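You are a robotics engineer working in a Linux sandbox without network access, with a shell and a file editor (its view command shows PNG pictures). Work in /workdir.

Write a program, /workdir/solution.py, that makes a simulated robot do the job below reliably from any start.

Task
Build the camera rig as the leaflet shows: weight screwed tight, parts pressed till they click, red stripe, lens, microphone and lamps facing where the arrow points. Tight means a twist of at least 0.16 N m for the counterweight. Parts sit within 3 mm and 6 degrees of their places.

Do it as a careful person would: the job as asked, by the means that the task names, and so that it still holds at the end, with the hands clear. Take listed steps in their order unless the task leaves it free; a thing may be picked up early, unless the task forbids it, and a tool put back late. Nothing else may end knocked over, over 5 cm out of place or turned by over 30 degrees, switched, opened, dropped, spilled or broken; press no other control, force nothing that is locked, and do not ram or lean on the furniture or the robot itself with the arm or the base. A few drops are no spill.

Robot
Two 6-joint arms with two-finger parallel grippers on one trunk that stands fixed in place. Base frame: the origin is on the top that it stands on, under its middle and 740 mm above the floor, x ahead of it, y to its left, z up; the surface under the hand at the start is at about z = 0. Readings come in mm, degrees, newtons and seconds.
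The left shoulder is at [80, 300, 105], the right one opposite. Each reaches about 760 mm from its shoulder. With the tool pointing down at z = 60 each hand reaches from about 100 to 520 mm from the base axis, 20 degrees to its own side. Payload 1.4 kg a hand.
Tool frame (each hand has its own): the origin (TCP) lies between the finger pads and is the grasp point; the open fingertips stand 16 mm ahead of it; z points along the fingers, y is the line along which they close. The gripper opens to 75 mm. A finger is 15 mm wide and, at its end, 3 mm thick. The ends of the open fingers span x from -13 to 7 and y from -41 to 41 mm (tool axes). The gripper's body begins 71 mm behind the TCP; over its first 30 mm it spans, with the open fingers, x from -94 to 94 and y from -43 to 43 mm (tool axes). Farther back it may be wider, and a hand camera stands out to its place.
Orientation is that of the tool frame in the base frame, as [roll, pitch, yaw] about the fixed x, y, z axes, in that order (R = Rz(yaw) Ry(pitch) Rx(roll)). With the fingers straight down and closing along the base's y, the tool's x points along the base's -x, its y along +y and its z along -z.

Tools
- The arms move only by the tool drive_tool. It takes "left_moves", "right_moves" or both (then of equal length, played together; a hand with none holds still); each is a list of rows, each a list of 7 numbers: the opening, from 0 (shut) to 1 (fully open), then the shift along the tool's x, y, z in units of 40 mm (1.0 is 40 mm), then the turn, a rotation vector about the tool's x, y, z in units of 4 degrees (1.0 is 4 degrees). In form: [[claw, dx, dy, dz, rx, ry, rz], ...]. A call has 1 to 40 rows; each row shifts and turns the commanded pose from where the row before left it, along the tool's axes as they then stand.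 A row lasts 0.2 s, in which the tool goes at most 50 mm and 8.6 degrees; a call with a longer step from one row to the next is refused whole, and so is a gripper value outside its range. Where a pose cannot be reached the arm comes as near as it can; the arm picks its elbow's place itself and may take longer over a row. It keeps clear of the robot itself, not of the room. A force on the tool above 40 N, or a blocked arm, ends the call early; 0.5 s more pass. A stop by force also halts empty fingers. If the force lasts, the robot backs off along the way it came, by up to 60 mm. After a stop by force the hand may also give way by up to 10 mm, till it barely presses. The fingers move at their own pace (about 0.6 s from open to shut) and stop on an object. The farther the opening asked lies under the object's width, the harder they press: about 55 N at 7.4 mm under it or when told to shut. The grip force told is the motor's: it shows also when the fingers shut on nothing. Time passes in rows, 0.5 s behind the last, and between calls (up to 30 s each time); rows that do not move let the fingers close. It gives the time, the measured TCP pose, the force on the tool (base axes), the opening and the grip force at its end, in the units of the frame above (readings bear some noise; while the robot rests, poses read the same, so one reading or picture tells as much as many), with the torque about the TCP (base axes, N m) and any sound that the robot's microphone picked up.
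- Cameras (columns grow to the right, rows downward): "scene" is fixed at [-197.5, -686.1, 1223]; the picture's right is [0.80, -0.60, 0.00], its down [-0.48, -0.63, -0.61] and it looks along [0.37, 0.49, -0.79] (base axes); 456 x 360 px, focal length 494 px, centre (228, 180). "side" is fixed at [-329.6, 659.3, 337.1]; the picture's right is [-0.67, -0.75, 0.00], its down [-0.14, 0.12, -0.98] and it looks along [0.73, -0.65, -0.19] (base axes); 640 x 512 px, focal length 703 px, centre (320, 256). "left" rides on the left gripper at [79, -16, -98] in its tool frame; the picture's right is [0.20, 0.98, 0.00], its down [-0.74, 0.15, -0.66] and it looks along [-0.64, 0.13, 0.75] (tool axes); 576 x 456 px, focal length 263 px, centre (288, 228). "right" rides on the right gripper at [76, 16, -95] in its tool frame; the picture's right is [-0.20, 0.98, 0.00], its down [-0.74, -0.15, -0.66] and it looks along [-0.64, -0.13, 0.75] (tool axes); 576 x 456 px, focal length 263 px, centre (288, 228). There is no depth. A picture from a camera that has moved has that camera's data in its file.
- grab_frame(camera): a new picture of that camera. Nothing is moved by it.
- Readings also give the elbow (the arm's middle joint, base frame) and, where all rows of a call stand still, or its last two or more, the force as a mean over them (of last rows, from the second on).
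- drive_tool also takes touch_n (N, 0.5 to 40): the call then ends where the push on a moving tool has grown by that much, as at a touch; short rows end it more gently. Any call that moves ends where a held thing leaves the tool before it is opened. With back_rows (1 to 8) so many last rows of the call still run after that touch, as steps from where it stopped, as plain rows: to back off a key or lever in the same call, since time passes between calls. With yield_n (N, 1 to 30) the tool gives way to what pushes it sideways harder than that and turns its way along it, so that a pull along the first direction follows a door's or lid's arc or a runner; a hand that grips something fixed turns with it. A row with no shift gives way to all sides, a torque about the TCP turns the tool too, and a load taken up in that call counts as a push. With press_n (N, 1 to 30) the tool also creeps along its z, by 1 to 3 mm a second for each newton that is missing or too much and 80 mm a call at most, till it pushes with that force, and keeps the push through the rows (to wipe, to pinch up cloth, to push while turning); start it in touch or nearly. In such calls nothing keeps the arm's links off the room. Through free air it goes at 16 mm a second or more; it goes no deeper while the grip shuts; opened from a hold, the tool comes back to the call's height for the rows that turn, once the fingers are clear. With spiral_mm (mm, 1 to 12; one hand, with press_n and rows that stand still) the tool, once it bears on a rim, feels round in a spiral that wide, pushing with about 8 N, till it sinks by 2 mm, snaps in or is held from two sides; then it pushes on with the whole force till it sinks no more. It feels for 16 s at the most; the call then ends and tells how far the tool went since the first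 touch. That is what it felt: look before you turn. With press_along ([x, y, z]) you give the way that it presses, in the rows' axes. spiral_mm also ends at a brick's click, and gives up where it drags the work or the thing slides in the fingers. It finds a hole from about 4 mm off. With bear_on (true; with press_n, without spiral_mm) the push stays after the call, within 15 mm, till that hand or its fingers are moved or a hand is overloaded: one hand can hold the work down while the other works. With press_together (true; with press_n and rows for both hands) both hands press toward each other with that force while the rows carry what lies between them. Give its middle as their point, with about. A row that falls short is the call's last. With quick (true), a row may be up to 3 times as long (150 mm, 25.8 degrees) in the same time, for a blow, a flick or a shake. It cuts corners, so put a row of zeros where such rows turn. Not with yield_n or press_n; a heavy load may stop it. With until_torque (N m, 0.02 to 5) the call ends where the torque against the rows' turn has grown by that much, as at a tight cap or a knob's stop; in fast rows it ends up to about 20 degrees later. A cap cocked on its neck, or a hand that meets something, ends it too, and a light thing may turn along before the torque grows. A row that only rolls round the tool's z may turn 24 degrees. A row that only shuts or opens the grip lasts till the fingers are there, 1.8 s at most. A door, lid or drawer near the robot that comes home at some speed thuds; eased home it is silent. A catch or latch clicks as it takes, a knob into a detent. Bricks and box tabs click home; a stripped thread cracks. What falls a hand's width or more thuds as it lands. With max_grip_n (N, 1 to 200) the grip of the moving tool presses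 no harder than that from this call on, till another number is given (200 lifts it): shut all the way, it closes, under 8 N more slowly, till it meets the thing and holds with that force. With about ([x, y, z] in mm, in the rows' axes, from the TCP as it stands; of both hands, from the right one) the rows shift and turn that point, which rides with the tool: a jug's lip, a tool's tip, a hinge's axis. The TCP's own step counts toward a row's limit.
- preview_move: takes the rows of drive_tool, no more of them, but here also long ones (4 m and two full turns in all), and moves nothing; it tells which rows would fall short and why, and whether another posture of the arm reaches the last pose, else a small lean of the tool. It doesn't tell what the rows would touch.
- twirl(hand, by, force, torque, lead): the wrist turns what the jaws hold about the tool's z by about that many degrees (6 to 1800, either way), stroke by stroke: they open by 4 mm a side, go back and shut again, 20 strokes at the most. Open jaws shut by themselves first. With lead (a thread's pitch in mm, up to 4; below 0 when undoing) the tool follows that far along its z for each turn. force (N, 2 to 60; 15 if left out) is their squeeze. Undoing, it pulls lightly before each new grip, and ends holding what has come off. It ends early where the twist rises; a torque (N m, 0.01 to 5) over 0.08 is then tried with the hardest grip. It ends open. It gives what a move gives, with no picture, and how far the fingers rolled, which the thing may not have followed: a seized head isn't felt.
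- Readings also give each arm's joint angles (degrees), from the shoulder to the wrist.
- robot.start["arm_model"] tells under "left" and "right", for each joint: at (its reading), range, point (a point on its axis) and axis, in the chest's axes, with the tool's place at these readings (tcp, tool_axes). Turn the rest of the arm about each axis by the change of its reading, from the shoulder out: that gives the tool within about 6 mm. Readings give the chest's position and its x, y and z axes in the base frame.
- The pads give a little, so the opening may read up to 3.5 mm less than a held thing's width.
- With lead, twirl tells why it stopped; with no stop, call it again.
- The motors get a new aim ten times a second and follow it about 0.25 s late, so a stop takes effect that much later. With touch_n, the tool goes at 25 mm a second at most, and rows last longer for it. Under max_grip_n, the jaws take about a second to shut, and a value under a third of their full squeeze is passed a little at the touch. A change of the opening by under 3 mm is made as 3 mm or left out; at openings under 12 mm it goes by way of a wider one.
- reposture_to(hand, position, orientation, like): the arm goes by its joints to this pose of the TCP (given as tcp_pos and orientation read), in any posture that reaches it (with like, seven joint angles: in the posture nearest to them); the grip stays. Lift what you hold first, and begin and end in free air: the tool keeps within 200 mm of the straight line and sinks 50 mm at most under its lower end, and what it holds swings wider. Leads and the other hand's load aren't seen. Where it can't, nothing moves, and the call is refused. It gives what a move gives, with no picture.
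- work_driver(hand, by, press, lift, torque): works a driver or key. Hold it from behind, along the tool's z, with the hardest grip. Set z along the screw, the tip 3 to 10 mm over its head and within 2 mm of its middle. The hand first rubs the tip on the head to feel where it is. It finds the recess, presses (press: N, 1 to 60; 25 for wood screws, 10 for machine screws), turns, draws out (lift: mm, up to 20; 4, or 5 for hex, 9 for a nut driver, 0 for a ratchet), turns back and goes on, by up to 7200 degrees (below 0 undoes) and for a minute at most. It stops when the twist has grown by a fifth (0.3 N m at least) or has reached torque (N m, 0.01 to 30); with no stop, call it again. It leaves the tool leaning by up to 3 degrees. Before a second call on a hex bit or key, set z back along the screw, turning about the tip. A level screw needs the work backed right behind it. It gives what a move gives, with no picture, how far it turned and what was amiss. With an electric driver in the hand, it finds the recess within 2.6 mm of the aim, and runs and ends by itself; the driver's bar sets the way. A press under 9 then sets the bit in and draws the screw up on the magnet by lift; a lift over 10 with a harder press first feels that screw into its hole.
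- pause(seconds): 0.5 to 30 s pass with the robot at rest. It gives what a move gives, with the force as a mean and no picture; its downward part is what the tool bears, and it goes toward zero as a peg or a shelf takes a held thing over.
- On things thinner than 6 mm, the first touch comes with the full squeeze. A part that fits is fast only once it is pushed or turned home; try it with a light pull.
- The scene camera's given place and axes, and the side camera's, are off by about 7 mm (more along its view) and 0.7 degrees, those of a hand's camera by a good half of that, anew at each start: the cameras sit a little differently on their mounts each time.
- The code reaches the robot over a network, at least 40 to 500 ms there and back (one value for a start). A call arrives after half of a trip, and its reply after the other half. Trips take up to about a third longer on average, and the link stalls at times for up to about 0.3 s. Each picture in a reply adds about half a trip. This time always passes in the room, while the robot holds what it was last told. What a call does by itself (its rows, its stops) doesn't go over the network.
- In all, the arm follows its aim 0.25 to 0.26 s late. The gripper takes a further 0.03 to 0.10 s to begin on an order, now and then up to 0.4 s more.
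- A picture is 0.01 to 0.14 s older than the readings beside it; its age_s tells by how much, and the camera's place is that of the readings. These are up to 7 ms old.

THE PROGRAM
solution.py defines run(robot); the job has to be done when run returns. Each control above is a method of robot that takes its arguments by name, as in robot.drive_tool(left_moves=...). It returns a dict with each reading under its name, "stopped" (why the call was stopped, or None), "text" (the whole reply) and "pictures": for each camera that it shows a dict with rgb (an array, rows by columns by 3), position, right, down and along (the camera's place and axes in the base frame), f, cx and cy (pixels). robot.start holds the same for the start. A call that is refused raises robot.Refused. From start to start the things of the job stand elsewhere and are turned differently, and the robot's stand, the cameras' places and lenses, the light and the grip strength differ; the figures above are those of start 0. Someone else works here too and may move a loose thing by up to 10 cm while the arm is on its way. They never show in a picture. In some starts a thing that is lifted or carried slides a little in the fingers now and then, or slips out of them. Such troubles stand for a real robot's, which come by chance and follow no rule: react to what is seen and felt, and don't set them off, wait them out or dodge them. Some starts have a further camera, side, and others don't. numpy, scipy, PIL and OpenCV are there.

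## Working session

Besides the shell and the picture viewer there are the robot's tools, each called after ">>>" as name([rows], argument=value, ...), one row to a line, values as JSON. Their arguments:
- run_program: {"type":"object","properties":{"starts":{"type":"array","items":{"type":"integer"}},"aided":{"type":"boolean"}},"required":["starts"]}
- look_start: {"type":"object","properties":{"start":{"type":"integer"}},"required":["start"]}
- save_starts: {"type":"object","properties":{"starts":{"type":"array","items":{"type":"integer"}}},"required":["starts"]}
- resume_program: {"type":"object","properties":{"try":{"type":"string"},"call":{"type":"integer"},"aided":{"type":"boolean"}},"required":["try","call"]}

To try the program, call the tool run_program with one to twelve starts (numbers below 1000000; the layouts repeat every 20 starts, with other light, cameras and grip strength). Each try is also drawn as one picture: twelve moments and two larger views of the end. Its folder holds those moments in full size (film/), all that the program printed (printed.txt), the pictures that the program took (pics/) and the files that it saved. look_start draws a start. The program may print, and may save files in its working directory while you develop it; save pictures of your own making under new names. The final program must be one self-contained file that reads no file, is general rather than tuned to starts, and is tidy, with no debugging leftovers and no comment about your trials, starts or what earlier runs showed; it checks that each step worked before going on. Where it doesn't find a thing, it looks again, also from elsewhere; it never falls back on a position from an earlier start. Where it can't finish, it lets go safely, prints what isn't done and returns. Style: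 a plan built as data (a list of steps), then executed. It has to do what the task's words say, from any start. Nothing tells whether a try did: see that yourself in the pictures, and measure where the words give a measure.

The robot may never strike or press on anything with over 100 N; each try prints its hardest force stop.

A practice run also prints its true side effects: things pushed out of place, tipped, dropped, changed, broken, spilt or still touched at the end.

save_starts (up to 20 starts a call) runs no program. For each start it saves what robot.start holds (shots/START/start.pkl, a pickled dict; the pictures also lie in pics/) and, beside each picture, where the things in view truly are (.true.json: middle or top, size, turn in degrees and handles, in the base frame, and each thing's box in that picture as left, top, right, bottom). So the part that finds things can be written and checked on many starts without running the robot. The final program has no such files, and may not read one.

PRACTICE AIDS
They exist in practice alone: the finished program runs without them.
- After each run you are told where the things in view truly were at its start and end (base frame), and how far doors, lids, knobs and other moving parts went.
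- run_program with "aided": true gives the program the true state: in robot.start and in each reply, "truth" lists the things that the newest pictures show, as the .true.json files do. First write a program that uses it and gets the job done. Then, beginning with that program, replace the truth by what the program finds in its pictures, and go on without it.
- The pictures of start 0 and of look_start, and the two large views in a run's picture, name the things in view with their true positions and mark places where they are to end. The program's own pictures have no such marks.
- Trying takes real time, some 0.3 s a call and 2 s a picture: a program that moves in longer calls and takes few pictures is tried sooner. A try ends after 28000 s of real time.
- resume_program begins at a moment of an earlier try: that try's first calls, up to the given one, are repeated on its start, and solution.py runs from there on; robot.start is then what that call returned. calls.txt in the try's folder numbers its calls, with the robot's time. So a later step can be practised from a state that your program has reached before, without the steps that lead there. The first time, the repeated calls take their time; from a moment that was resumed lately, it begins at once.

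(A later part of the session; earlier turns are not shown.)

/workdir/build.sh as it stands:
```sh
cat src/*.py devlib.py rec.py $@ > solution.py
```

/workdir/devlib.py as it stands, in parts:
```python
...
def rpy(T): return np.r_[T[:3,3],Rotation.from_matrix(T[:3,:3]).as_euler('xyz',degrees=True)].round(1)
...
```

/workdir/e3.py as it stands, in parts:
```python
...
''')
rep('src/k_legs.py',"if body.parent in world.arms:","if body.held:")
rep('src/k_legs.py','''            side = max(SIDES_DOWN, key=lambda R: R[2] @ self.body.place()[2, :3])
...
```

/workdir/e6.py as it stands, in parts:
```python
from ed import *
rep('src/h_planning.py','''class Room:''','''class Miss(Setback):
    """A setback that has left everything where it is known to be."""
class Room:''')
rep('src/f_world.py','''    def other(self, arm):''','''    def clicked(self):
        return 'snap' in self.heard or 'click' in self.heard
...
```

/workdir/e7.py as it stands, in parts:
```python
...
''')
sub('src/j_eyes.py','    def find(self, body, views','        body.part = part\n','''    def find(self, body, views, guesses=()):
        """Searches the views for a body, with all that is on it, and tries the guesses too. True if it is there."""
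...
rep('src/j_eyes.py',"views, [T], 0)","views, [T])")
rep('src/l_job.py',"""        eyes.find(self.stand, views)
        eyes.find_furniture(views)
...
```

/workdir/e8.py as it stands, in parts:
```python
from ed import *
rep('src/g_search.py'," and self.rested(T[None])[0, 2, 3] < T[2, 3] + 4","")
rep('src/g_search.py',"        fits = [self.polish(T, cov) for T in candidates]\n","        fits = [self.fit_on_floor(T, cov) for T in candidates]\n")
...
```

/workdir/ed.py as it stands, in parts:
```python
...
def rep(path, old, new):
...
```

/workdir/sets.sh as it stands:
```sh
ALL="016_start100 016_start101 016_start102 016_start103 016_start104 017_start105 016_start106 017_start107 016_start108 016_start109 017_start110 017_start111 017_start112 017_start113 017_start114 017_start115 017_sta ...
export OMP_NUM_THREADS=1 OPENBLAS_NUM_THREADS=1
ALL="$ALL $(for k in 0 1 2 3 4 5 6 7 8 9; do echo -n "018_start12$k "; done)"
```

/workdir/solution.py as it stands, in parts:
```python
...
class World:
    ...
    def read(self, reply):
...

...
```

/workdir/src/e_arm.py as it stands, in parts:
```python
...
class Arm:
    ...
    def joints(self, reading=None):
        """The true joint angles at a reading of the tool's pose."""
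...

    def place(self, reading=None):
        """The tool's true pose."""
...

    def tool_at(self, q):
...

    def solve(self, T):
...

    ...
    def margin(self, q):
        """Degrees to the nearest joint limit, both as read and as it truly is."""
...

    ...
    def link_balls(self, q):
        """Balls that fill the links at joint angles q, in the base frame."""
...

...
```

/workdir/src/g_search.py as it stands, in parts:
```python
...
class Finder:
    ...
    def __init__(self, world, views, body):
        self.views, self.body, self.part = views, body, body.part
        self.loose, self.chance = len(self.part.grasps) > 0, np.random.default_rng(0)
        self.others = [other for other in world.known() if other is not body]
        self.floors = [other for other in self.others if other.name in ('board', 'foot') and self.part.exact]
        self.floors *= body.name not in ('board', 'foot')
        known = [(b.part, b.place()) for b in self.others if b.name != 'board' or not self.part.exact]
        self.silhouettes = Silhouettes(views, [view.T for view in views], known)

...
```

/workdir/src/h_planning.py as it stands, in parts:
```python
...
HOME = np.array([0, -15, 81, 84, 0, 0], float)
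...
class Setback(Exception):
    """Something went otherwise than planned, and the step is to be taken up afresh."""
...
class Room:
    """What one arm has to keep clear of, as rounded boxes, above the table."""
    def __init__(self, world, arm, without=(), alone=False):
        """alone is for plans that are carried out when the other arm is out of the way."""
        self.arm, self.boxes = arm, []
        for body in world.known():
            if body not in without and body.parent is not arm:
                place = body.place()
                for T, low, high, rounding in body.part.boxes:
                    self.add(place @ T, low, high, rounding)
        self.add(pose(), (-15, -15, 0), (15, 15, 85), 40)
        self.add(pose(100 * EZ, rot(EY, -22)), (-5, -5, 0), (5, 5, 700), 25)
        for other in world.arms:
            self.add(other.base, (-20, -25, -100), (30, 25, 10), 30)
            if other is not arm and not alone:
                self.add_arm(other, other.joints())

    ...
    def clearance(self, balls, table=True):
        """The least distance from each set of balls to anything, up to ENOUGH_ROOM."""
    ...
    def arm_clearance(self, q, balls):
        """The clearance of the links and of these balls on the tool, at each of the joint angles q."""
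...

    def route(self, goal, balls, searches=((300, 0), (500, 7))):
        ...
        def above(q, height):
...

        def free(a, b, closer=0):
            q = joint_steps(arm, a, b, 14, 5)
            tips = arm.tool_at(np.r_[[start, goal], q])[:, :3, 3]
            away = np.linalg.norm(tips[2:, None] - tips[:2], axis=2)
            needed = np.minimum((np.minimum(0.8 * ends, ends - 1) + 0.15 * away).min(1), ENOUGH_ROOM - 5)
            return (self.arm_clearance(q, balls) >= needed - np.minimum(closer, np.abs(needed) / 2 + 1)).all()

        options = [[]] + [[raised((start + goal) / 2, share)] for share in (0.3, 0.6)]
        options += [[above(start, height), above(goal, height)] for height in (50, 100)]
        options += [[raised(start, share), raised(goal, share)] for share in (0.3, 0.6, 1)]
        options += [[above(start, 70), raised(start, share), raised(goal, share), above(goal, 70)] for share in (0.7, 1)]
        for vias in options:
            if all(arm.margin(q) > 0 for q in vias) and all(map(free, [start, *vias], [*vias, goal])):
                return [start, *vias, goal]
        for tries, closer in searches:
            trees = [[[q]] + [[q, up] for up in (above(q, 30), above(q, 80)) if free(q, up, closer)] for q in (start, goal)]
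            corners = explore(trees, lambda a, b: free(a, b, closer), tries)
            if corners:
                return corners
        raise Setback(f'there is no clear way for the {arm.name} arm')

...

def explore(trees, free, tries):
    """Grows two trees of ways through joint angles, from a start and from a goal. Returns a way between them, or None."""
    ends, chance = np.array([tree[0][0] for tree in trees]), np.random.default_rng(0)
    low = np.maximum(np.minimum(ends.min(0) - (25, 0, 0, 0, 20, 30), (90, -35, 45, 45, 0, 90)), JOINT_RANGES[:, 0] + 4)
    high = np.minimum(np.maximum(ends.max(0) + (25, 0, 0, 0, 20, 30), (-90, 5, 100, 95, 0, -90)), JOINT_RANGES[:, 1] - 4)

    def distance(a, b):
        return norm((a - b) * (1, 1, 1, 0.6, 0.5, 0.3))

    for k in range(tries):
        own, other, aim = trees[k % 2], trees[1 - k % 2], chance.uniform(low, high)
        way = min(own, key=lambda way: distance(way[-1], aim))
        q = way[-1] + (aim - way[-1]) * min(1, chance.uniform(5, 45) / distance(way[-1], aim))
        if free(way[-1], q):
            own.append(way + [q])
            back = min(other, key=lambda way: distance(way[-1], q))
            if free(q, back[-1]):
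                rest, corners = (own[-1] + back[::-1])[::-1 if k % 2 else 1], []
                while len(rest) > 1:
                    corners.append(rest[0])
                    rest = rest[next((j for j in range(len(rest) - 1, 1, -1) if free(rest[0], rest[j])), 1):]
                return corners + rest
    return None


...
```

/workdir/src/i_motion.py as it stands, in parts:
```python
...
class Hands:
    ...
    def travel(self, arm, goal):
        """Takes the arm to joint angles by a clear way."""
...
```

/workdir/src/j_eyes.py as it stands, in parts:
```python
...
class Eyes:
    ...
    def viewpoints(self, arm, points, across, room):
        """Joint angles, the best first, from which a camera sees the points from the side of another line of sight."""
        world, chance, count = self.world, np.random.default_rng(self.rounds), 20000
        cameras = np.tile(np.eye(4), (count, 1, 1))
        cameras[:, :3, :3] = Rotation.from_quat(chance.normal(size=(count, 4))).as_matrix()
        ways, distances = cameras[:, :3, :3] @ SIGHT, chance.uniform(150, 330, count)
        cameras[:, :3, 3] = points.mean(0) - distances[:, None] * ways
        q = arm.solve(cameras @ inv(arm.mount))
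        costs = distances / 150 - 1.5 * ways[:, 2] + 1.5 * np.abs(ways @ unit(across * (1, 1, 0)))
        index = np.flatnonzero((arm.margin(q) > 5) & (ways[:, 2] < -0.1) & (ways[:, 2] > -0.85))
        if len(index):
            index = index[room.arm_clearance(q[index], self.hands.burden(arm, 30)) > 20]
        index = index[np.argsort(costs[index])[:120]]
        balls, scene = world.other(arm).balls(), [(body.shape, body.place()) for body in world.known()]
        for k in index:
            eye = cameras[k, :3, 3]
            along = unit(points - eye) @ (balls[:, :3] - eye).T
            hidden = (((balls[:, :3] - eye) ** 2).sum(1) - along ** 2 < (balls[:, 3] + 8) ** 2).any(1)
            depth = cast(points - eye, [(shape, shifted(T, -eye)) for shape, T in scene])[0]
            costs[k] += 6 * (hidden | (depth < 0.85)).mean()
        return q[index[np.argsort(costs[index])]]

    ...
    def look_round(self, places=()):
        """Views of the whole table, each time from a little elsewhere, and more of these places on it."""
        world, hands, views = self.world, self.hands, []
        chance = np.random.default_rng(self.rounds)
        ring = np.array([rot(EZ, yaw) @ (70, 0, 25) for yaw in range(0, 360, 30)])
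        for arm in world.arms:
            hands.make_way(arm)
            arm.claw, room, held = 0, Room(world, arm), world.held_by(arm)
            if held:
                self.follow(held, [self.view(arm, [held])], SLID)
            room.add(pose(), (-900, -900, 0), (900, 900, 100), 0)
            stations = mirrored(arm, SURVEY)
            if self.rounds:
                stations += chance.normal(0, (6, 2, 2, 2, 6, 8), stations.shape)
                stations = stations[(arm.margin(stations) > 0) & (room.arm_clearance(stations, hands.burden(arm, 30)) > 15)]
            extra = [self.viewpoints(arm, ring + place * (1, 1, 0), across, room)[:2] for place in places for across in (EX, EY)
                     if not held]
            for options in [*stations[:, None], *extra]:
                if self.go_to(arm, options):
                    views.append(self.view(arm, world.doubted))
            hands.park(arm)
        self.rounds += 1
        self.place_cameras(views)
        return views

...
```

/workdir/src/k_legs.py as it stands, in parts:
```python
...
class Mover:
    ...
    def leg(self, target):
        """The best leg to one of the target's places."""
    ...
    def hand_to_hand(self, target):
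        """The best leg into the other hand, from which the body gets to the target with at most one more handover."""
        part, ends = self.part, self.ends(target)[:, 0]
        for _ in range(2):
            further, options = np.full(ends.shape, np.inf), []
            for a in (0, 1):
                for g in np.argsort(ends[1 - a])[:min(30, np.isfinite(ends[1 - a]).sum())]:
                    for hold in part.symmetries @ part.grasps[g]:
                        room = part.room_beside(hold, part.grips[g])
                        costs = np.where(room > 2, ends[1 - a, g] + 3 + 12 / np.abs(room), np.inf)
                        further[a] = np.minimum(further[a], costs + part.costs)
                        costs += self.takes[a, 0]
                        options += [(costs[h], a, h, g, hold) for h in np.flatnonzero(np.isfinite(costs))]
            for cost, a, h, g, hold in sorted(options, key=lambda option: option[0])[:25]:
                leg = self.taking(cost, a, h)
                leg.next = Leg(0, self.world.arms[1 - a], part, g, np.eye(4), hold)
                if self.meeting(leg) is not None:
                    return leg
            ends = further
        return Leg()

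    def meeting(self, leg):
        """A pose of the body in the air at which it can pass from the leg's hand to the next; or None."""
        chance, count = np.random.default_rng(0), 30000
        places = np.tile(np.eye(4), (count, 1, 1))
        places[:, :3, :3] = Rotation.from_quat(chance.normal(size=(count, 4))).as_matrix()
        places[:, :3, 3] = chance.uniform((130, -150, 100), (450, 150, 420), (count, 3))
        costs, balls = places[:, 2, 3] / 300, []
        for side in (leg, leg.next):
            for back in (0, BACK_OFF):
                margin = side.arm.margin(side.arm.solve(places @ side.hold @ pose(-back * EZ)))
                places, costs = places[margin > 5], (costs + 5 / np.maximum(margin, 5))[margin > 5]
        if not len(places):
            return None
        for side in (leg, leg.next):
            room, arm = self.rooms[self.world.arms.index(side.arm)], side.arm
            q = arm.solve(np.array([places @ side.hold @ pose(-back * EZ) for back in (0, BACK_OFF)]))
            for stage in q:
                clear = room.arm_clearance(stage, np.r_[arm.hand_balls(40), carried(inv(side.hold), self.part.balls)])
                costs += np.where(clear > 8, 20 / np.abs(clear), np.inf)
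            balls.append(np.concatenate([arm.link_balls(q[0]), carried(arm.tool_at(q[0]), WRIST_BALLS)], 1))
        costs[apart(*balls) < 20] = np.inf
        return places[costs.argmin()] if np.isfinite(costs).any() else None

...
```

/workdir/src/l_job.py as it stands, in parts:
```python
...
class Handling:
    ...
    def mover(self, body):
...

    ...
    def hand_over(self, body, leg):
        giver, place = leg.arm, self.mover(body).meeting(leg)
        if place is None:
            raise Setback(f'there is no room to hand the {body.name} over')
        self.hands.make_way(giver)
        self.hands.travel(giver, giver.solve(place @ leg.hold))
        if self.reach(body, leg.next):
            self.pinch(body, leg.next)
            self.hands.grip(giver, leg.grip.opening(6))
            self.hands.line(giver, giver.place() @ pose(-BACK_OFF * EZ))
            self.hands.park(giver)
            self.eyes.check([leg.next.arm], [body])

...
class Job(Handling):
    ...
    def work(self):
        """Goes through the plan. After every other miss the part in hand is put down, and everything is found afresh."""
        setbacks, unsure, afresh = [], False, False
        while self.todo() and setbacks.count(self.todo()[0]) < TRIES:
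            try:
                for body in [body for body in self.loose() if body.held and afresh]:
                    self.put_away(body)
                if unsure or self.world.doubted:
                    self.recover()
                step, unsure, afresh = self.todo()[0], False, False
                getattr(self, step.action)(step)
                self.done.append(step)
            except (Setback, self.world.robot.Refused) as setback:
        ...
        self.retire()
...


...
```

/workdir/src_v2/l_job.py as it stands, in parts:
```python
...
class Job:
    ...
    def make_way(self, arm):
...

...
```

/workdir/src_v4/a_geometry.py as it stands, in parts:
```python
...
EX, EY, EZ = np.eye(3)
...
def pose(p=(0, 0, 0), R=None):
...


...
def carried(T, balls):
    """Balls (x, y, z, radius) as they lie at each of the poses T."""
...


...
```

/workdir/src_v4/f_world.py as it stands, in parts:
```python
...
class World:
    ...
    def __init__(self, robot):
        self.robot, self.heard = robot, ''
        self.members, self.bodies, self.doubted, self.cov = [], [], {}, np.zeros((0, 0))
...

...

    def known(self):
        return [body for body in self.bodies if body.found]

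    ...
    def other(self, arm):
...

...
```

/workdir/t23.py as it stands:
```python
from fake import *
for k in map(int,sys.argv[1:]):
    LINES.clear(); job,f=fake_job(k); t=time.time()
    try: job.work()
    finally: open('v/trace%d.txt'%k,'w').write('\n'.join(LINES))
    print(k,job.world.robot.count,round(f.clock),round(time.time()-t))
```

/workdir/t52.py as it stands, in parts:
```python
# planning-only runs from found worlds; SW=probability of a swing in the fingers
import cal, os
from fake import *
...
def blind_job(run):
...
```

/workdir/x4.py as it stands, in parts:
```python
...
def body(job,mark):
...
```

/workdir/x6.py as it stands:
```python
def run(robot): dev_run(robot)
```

```bash
cd /workdir; . ./sets.sh; cat src/e_arm.py | sed -n 1,112p;  cat > t54.py <<'E'
from t52 import *
run=sys.argv[1]; job,f=blind_job(run)
route=Room.route
def g(self,goal,balls,*a):
    try: return route(self,goal,balls,*a)
    except Setback:
        if a: raise
        arm=self.arm; o=job.world.other(arm)
        print(arm.name,'start',arm.joints().round(),'goal',goal.round(),arm.margin(goal),rpy(arm.tool_at(goal)),self.arm_clearance(np.array([arm.joints(),goal]),balls)); print('other',o.joints().round(),rpy(o.place()))
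        for k,b in enumerate(self.boxes):
            r=copy.copy(self); r.boxes=[b]; c=r.clearance(carried(arm.tool_at(goal[None]),balls)),r.clearance(arm.link_balls(goal[None]))
            if min(c)<20: print(k,len(self.boxes),b[0],c)
        sys.exit()
Room.route=g; job.work()
E
SW=0.2 python t54.py 017_start114
```

```text
# ---------------------------------------------------------------- the arms

JOINT_PLACES = np.array([(0, 0, 0), (20, 0, 0), (0, 0, 264.1), (0, 0, 252.2), (0, 0, 74.0), (0, 0, 0)])
JOINT_AXES = (2, 1, 1, 1, 0, 2)
JOINT_RANGES = np.array([(-110, 110), (-60, 116), (18, 159), (-72, 100), (-80, 80), (-116, 116)], float)
JOINT_STIFFNESS = np.array([300, 380, 330, 29, 20, 12], float)
WRIST_TO_TCP = np.array([44.0, 0, 166.3])
LINK_MASSES = ((1, 1.4, (0, 0, 132)), (2, 1.0, (0, 0, 126)), (3, 0.45, (-40, 0, 74)),
               (4, 0.4, (0, 0, 35)), (5, 0.7, (9, 0, 86)))
FULL_OPENING = 75.0
# A finger's cross-sections: z, lowest x, highest x, thickness.
FINGER = np.array([(15.5, -4, 7.5, 3), (0, -16, 9, 6), (-20, -33, 10, 12), (-38, -47, 11, 17), (-62, -64, 11, 23)])


def link_frames(q):
    """The frames of the six links and of the tool at joint angles q, from the shoulder's base."""
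    angles = np.radians(q)
    frames = np.empty(angles.shape[:-1] + (7, 4, 4))
    T = np.eye(4)
    for j, axis in enumerate(JOINT_AXES):
        step = np.tile(pose(JOINT_PLACES[j]), angles.shape[:-1] + (1, 1))
        a, b = (axis + 1) % 3, (axis + 2) % 3
        step[..., a, a] = step[..., b, b] = np.cos(angles[..., j])
        step[..., b, a] = np.sin(angles[..., j])
        step[..., a, b] = -step[..., b, a]
        frames[..., j, :, :] = T = T @ step
    frames[..., 6, :, :] = T @ pose(WRIST_TO_TCP)
    return frames


def solve_joints(T):
    """Joint angles for tool poses T. Out of reach, the elbow comes out straight."""
    shoulder, upper, fore, link = np.linalg.norm(JOINT_PLACES[1:5], axis=1)
    wrist = T[..., :3, 3] - T[..., :3, :3] @ WRIST_TO_TCP
    heading = np.arctan2(wrist[..., 1], wrist[..., 0])
    outward = np.stack([np.cos(heading), np.sin(heading), 0 * heading], -1)
    x, z = T[..., :3, 0], T[..., :3, 2]
    pitch = np.arctan2((z * outward).sum(-1), z[..., 2]) % (2 * np.pi)
    side = np.arcsin(np.clip((z * cross(outward, EZ)).sum(-1), -1, 1))
    hinge = np.cos(pitch)[..., None] * outward - np.sin(pitch)[..., None] * EZ
    roll = np.arctan2((x * cross(z, hinge)).sum(-1), (x * hinge).sum(-1))
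    r = (wrist * outward).sum(-1) - shoulder - link * np.sin(pitch)
    h = wrist[..., 2] - link * np.cos(pitch)
    elbow = np.arccos(np.clip((r * r + h * h - upper ** 2 - fore ** 2) / (2 * upper * fore), -1, 1))
    lean = np.arctan2(r, h) - np.arctan2(fore * np.sin(elbow), upper + fore * np.cos(elbow))
    return np.degrees(np.stack([heading, lean, elbow, pitch - lean - elbow, side, roll], -1))


def gravity_torques(frames):
    torques = np.zeros(frames.shape[:-3] + (6,))
    for link, mass, place in LINK_MASSES:
        middle = frames[..., link, :3, :] @ np.r_[place, 1]
        for j in range(link + 1):
            moment = cross(middle - frames[..., j, :3, 3], -9.81e-3 * mass * EZ)
            torques[..., j] += (moment * frames[..., j, :3, JOINT_AXES[j]]).sum(-1)
    return torques


def finger_outlines(opening):
    """Corners of convex pieces that cover the fingers and their slide, in the tool's frame."""
    pieces = [box((-92, 8), max(opening + 46, 70), (-72, -61), 'hand').corners,
              box((-92, 10), 90, (-110, -72), 'hand').corners]
    for side in (-1, 1):
        rings = [[(x, side * (opening / 2 + y), z) for x in (x0, x1) for y in (0, thick)]
                 for z, x0, x1, thick in FINGER]
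        pieces += [np.array(a + b) for a, b in zip(rings, rings[1:])]
    return pieces


def ball_row(start, end, radius, count):
    return np.c_[np.linspace(start, end, count), np.full(count, radius)]


def finger_balls(opening):
    """Balls (x, y, z, radius) that fill both fingers."""
    rows = []
    for z in (14, 9, 3, -4, -12, -21, -32, -44, -56):
        x0, x1, thick = [np.interp(-z, -FINGER[:, 0], column) for column in FINGER.T[1:]]
        radius = thick / 2
        for side in (-1, 1):
            y = side * (opening / 2 + radius)
            rows.append(ball_row((x0 + radius / 2, y, z), (x1 - radius / 2, y, z), radius,
                                 int((x1 - x0) / (radius + 6)) + 2))
    return np.concatenate(rows)


WRIST_BALLS = ball_row((-44, 0, -105), (-44, 0, -180), 35, 4)


def hand_balls(opening, cameras=np.array([(80, -16, -97), (80, 16, -97)])):
    """Balls that fill the gripper with its fingers and its camera, which is on one side or the other."""
    edge = max(32, opening / 2 + 10)
    return np.concatenate(
        [finger_balls(opening), WRIST_BALLS, [(-80, 0, -95, 22)], np.c_[cameras + (9, 0, -9), np.full(len(cameras), 24)]]
        + [ball_row((-10, 0, -125), camera + (5, 0, -10), 11, 6) for camera in cameras]
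        + [ball_row((-82, y, -70), (0, y, -70), 16, 5) for y in np.linspace(-edge, edge, 5)])


LINK_BALLS = ((1, ball_row((0, 0, 110), (0, 0, 264), 46, 4)), (2, ball_row((-45, 0, 10), (0, 0, 252), 40, 7)),
              (3, ball_row((-15, 0, 0), (-58, 0, 74), 42, 3)))


def tool_reading(reply, hand):
    R = Rotation.from_euler('xyz', reply[f'{hand}_orientation'], degrees=True).as_matrix()
    return pose(reply[f'{hand}_tcp_pos'], R)


class Arm:
    """One arm: its readings, and the estimate of how its true pose differs from them."""

left start [ 50. -15.  81.  84.   0.   0.] goal [-48. -21. 130. -45. -35. -93.] 22.98966365652501 [ 353.2   59.4  374.9  -67.7  -16.8 -107.4] [20.25  2.11]
other [ 27.  -2.  63.  46. -37.  56.] [372.2  -1.2 406.2 105.1  23.5 161.6]
12 83 [392.68  32.18 398.81] (array([17.53], dtype=float32), array([25.], dtype=float32))
66 83 [ 65.3  301.07  59.42] (array([25.], dtype=float32), array([16.9], dtype=float32))
68 83 [329.55 -83.62 426.91] (array([2.11], dtype=float32), array([25.], dtype=float32))
```

```bash
cd /workdir; . ./sets.sh; python - <<'E'
from ed import *
f='src/h_planning.py'
rep(f,"        self.arm, self.boxes = arm, []\n","        self.world, self.arm, self.boxes = world, arm, []\n")
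rep(f,"""        def free(a, b, closer=0):""","""        def exits(q):
            behind = arm.solve(arm.tool_at(q) @ np.array([pose(-mm * EZ) for mm in (30, 60, 100)]))
            return [above(q, 30), above(q, 80), *behind[arm.margin(behind) > 2]]

        def free(a, b, closer=0):""")
rep(f,"""[[q, up] for up in (above(q, 30), above(q, 80)) if free(q, up, closer)] for q in (start, goal)]
            corners = explore(trees, lambda a, b: free(a, b, closer), tries)""","""[[q, out] for out in exits(q) if free(q, out, closer)] for q in (start, goal)]
            corners = explore(trees, lambda a, b: free(a, b, closer), tries, self.world.chance())""")
rep(f,"def explore(trees, free, tries):","def explore(trees, free, tries, chance):")
rep(f,"    ends, chance = np.array([tree[0][0] for tree in trees]), np.random.default_rng(0)\n","    ends = np.array([tree[0][0] for tree in trees])\n")
f='src/f_world.py'
rep(f,"self.robot, self.heard = robot, ''","self.robot, self.heard, self.setbacks = robot, '', []")
rep(f,"    def known(self):",'''    def chance(self):
        """Random numbers that are the same each time, so that plans hold, until a setback calls for other ones."""
        return np.random.default_rng(len(self.setbacks))

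    def known(self):''')
f='src/k_legs.py'
rep(f,"chance, count = np.random.default_rng(0), 30000","chance, count = self.world.chance(), 30000")
rep(f,"chance, count = np.random.default_rng(0), 3000\n","chance, count = self.world.chance(), 3000\n")
rep(f,"""                if self.meeting(leg) is not None:
""","""                leg.place = self.meeting(leg)
                if leg.place is not None:
""")
rep(f,"""            for stage in q:
""","""            costs += np.abs(q[0] - HOME)[:, 1:4].sum(1) / 300
            for stage in q:
""")
rep('src/g_search.py',"len(self.part.grasps) > 0, np.random.default_rng(0)","len(self.part.grasps) > 0, world.chance()")
rep('src/j_eyes.py',"np.random.default_rng(self.rounds), 20000","self.world.chance(), 20000")
rep('src/j_eyes.py',"""        world, hands, views = self.world, self.hands, []
        chance = np.random.default_rng(self.rounds)
""","""        world, hands, views, chance = self.world, self.hands, [], np.random.default_rng(self.rounds)
""")
f='src/l_job.py'
rep(f,"""        giver, place = leg.arm, self.mover(body).meeting(leg)
        if place is None:
            raise Setback(f'there is no room to hand the {body.name} over')
        self.hands.make_way(giver)
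        self.hands.travel(giver, giver.solve(place @ leg.hold))
""","""        giver = leg.arm
        self.hands.make_way(giver)
        self.hands.travel(giver, giver.solve(leg.place @ leg.hold))
""")
rep(f,"setbacks, unsure, afresh = [], False, False","setbacks, unsure, afresh = self.world.setbacks, False, False")
E
sed -i 's/^import cal, os/import cal, os, warnings; warnings.simplefilter("ignore")/' t52.py
cat o2.txt | tail -n +21; SW=0.2 timeout 550 python t52.py 017_start114 016_start109 017_start119 016_start104| uniq -c
```

```text
018_start123 70  | lamp:244/0.79/0.61
      1 Setback: there is no clear way for the left arm.
      1 017_start114 286 clock 769 cpu 66  t~  t~ tpt~ tP t~ t tpt tH H~H~H~H~HH tH 
      6    OUT OF REACH right [ 15.  -4.  69. 102. -42. 111.]
      1    OUT OF REACH right [ 23.  -1.  65. 103. -31. 117.]
      1 016_start109 290 clock 791 cpu 82  t~  t t~pt t~P t t~ tptpt t~ t~H~H~HH 
      1 017_start119 274 clock 730 cpu 60  t~  t t~pt t~ptP t~ t tpt tH~H~~ t~HH 
      1 Setback: the camera did not go over its peg.
      1 016_start104 314 clock 812 cpu 61  t~  t t~ptptp~pt t~ P tpt tpt~~~ t~pt tHH tH 
```

```bash
cd /workdir; . ./sets.sh; bash build.sh x6.py; python -c "import ast;ast.parse(open('solution.py').read())"; timeout 400 python t23.py 2; cat o2.txt | tail -n +22
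```

```text
2 316 619 99
018_start124 42  | stan:696/0.76/0.57
018_start125 74 weig![0, 0, 1, 0, -5] | weig:345/0.71/0.32
018_start126 69  | stan:701/0.80/0.57 weig:324/0.67/0.38
018_start127 46  | colu:467/0.80/0.55
018_start128 47  | weig:337/0.93/0.40
018_start129 56  | 
```

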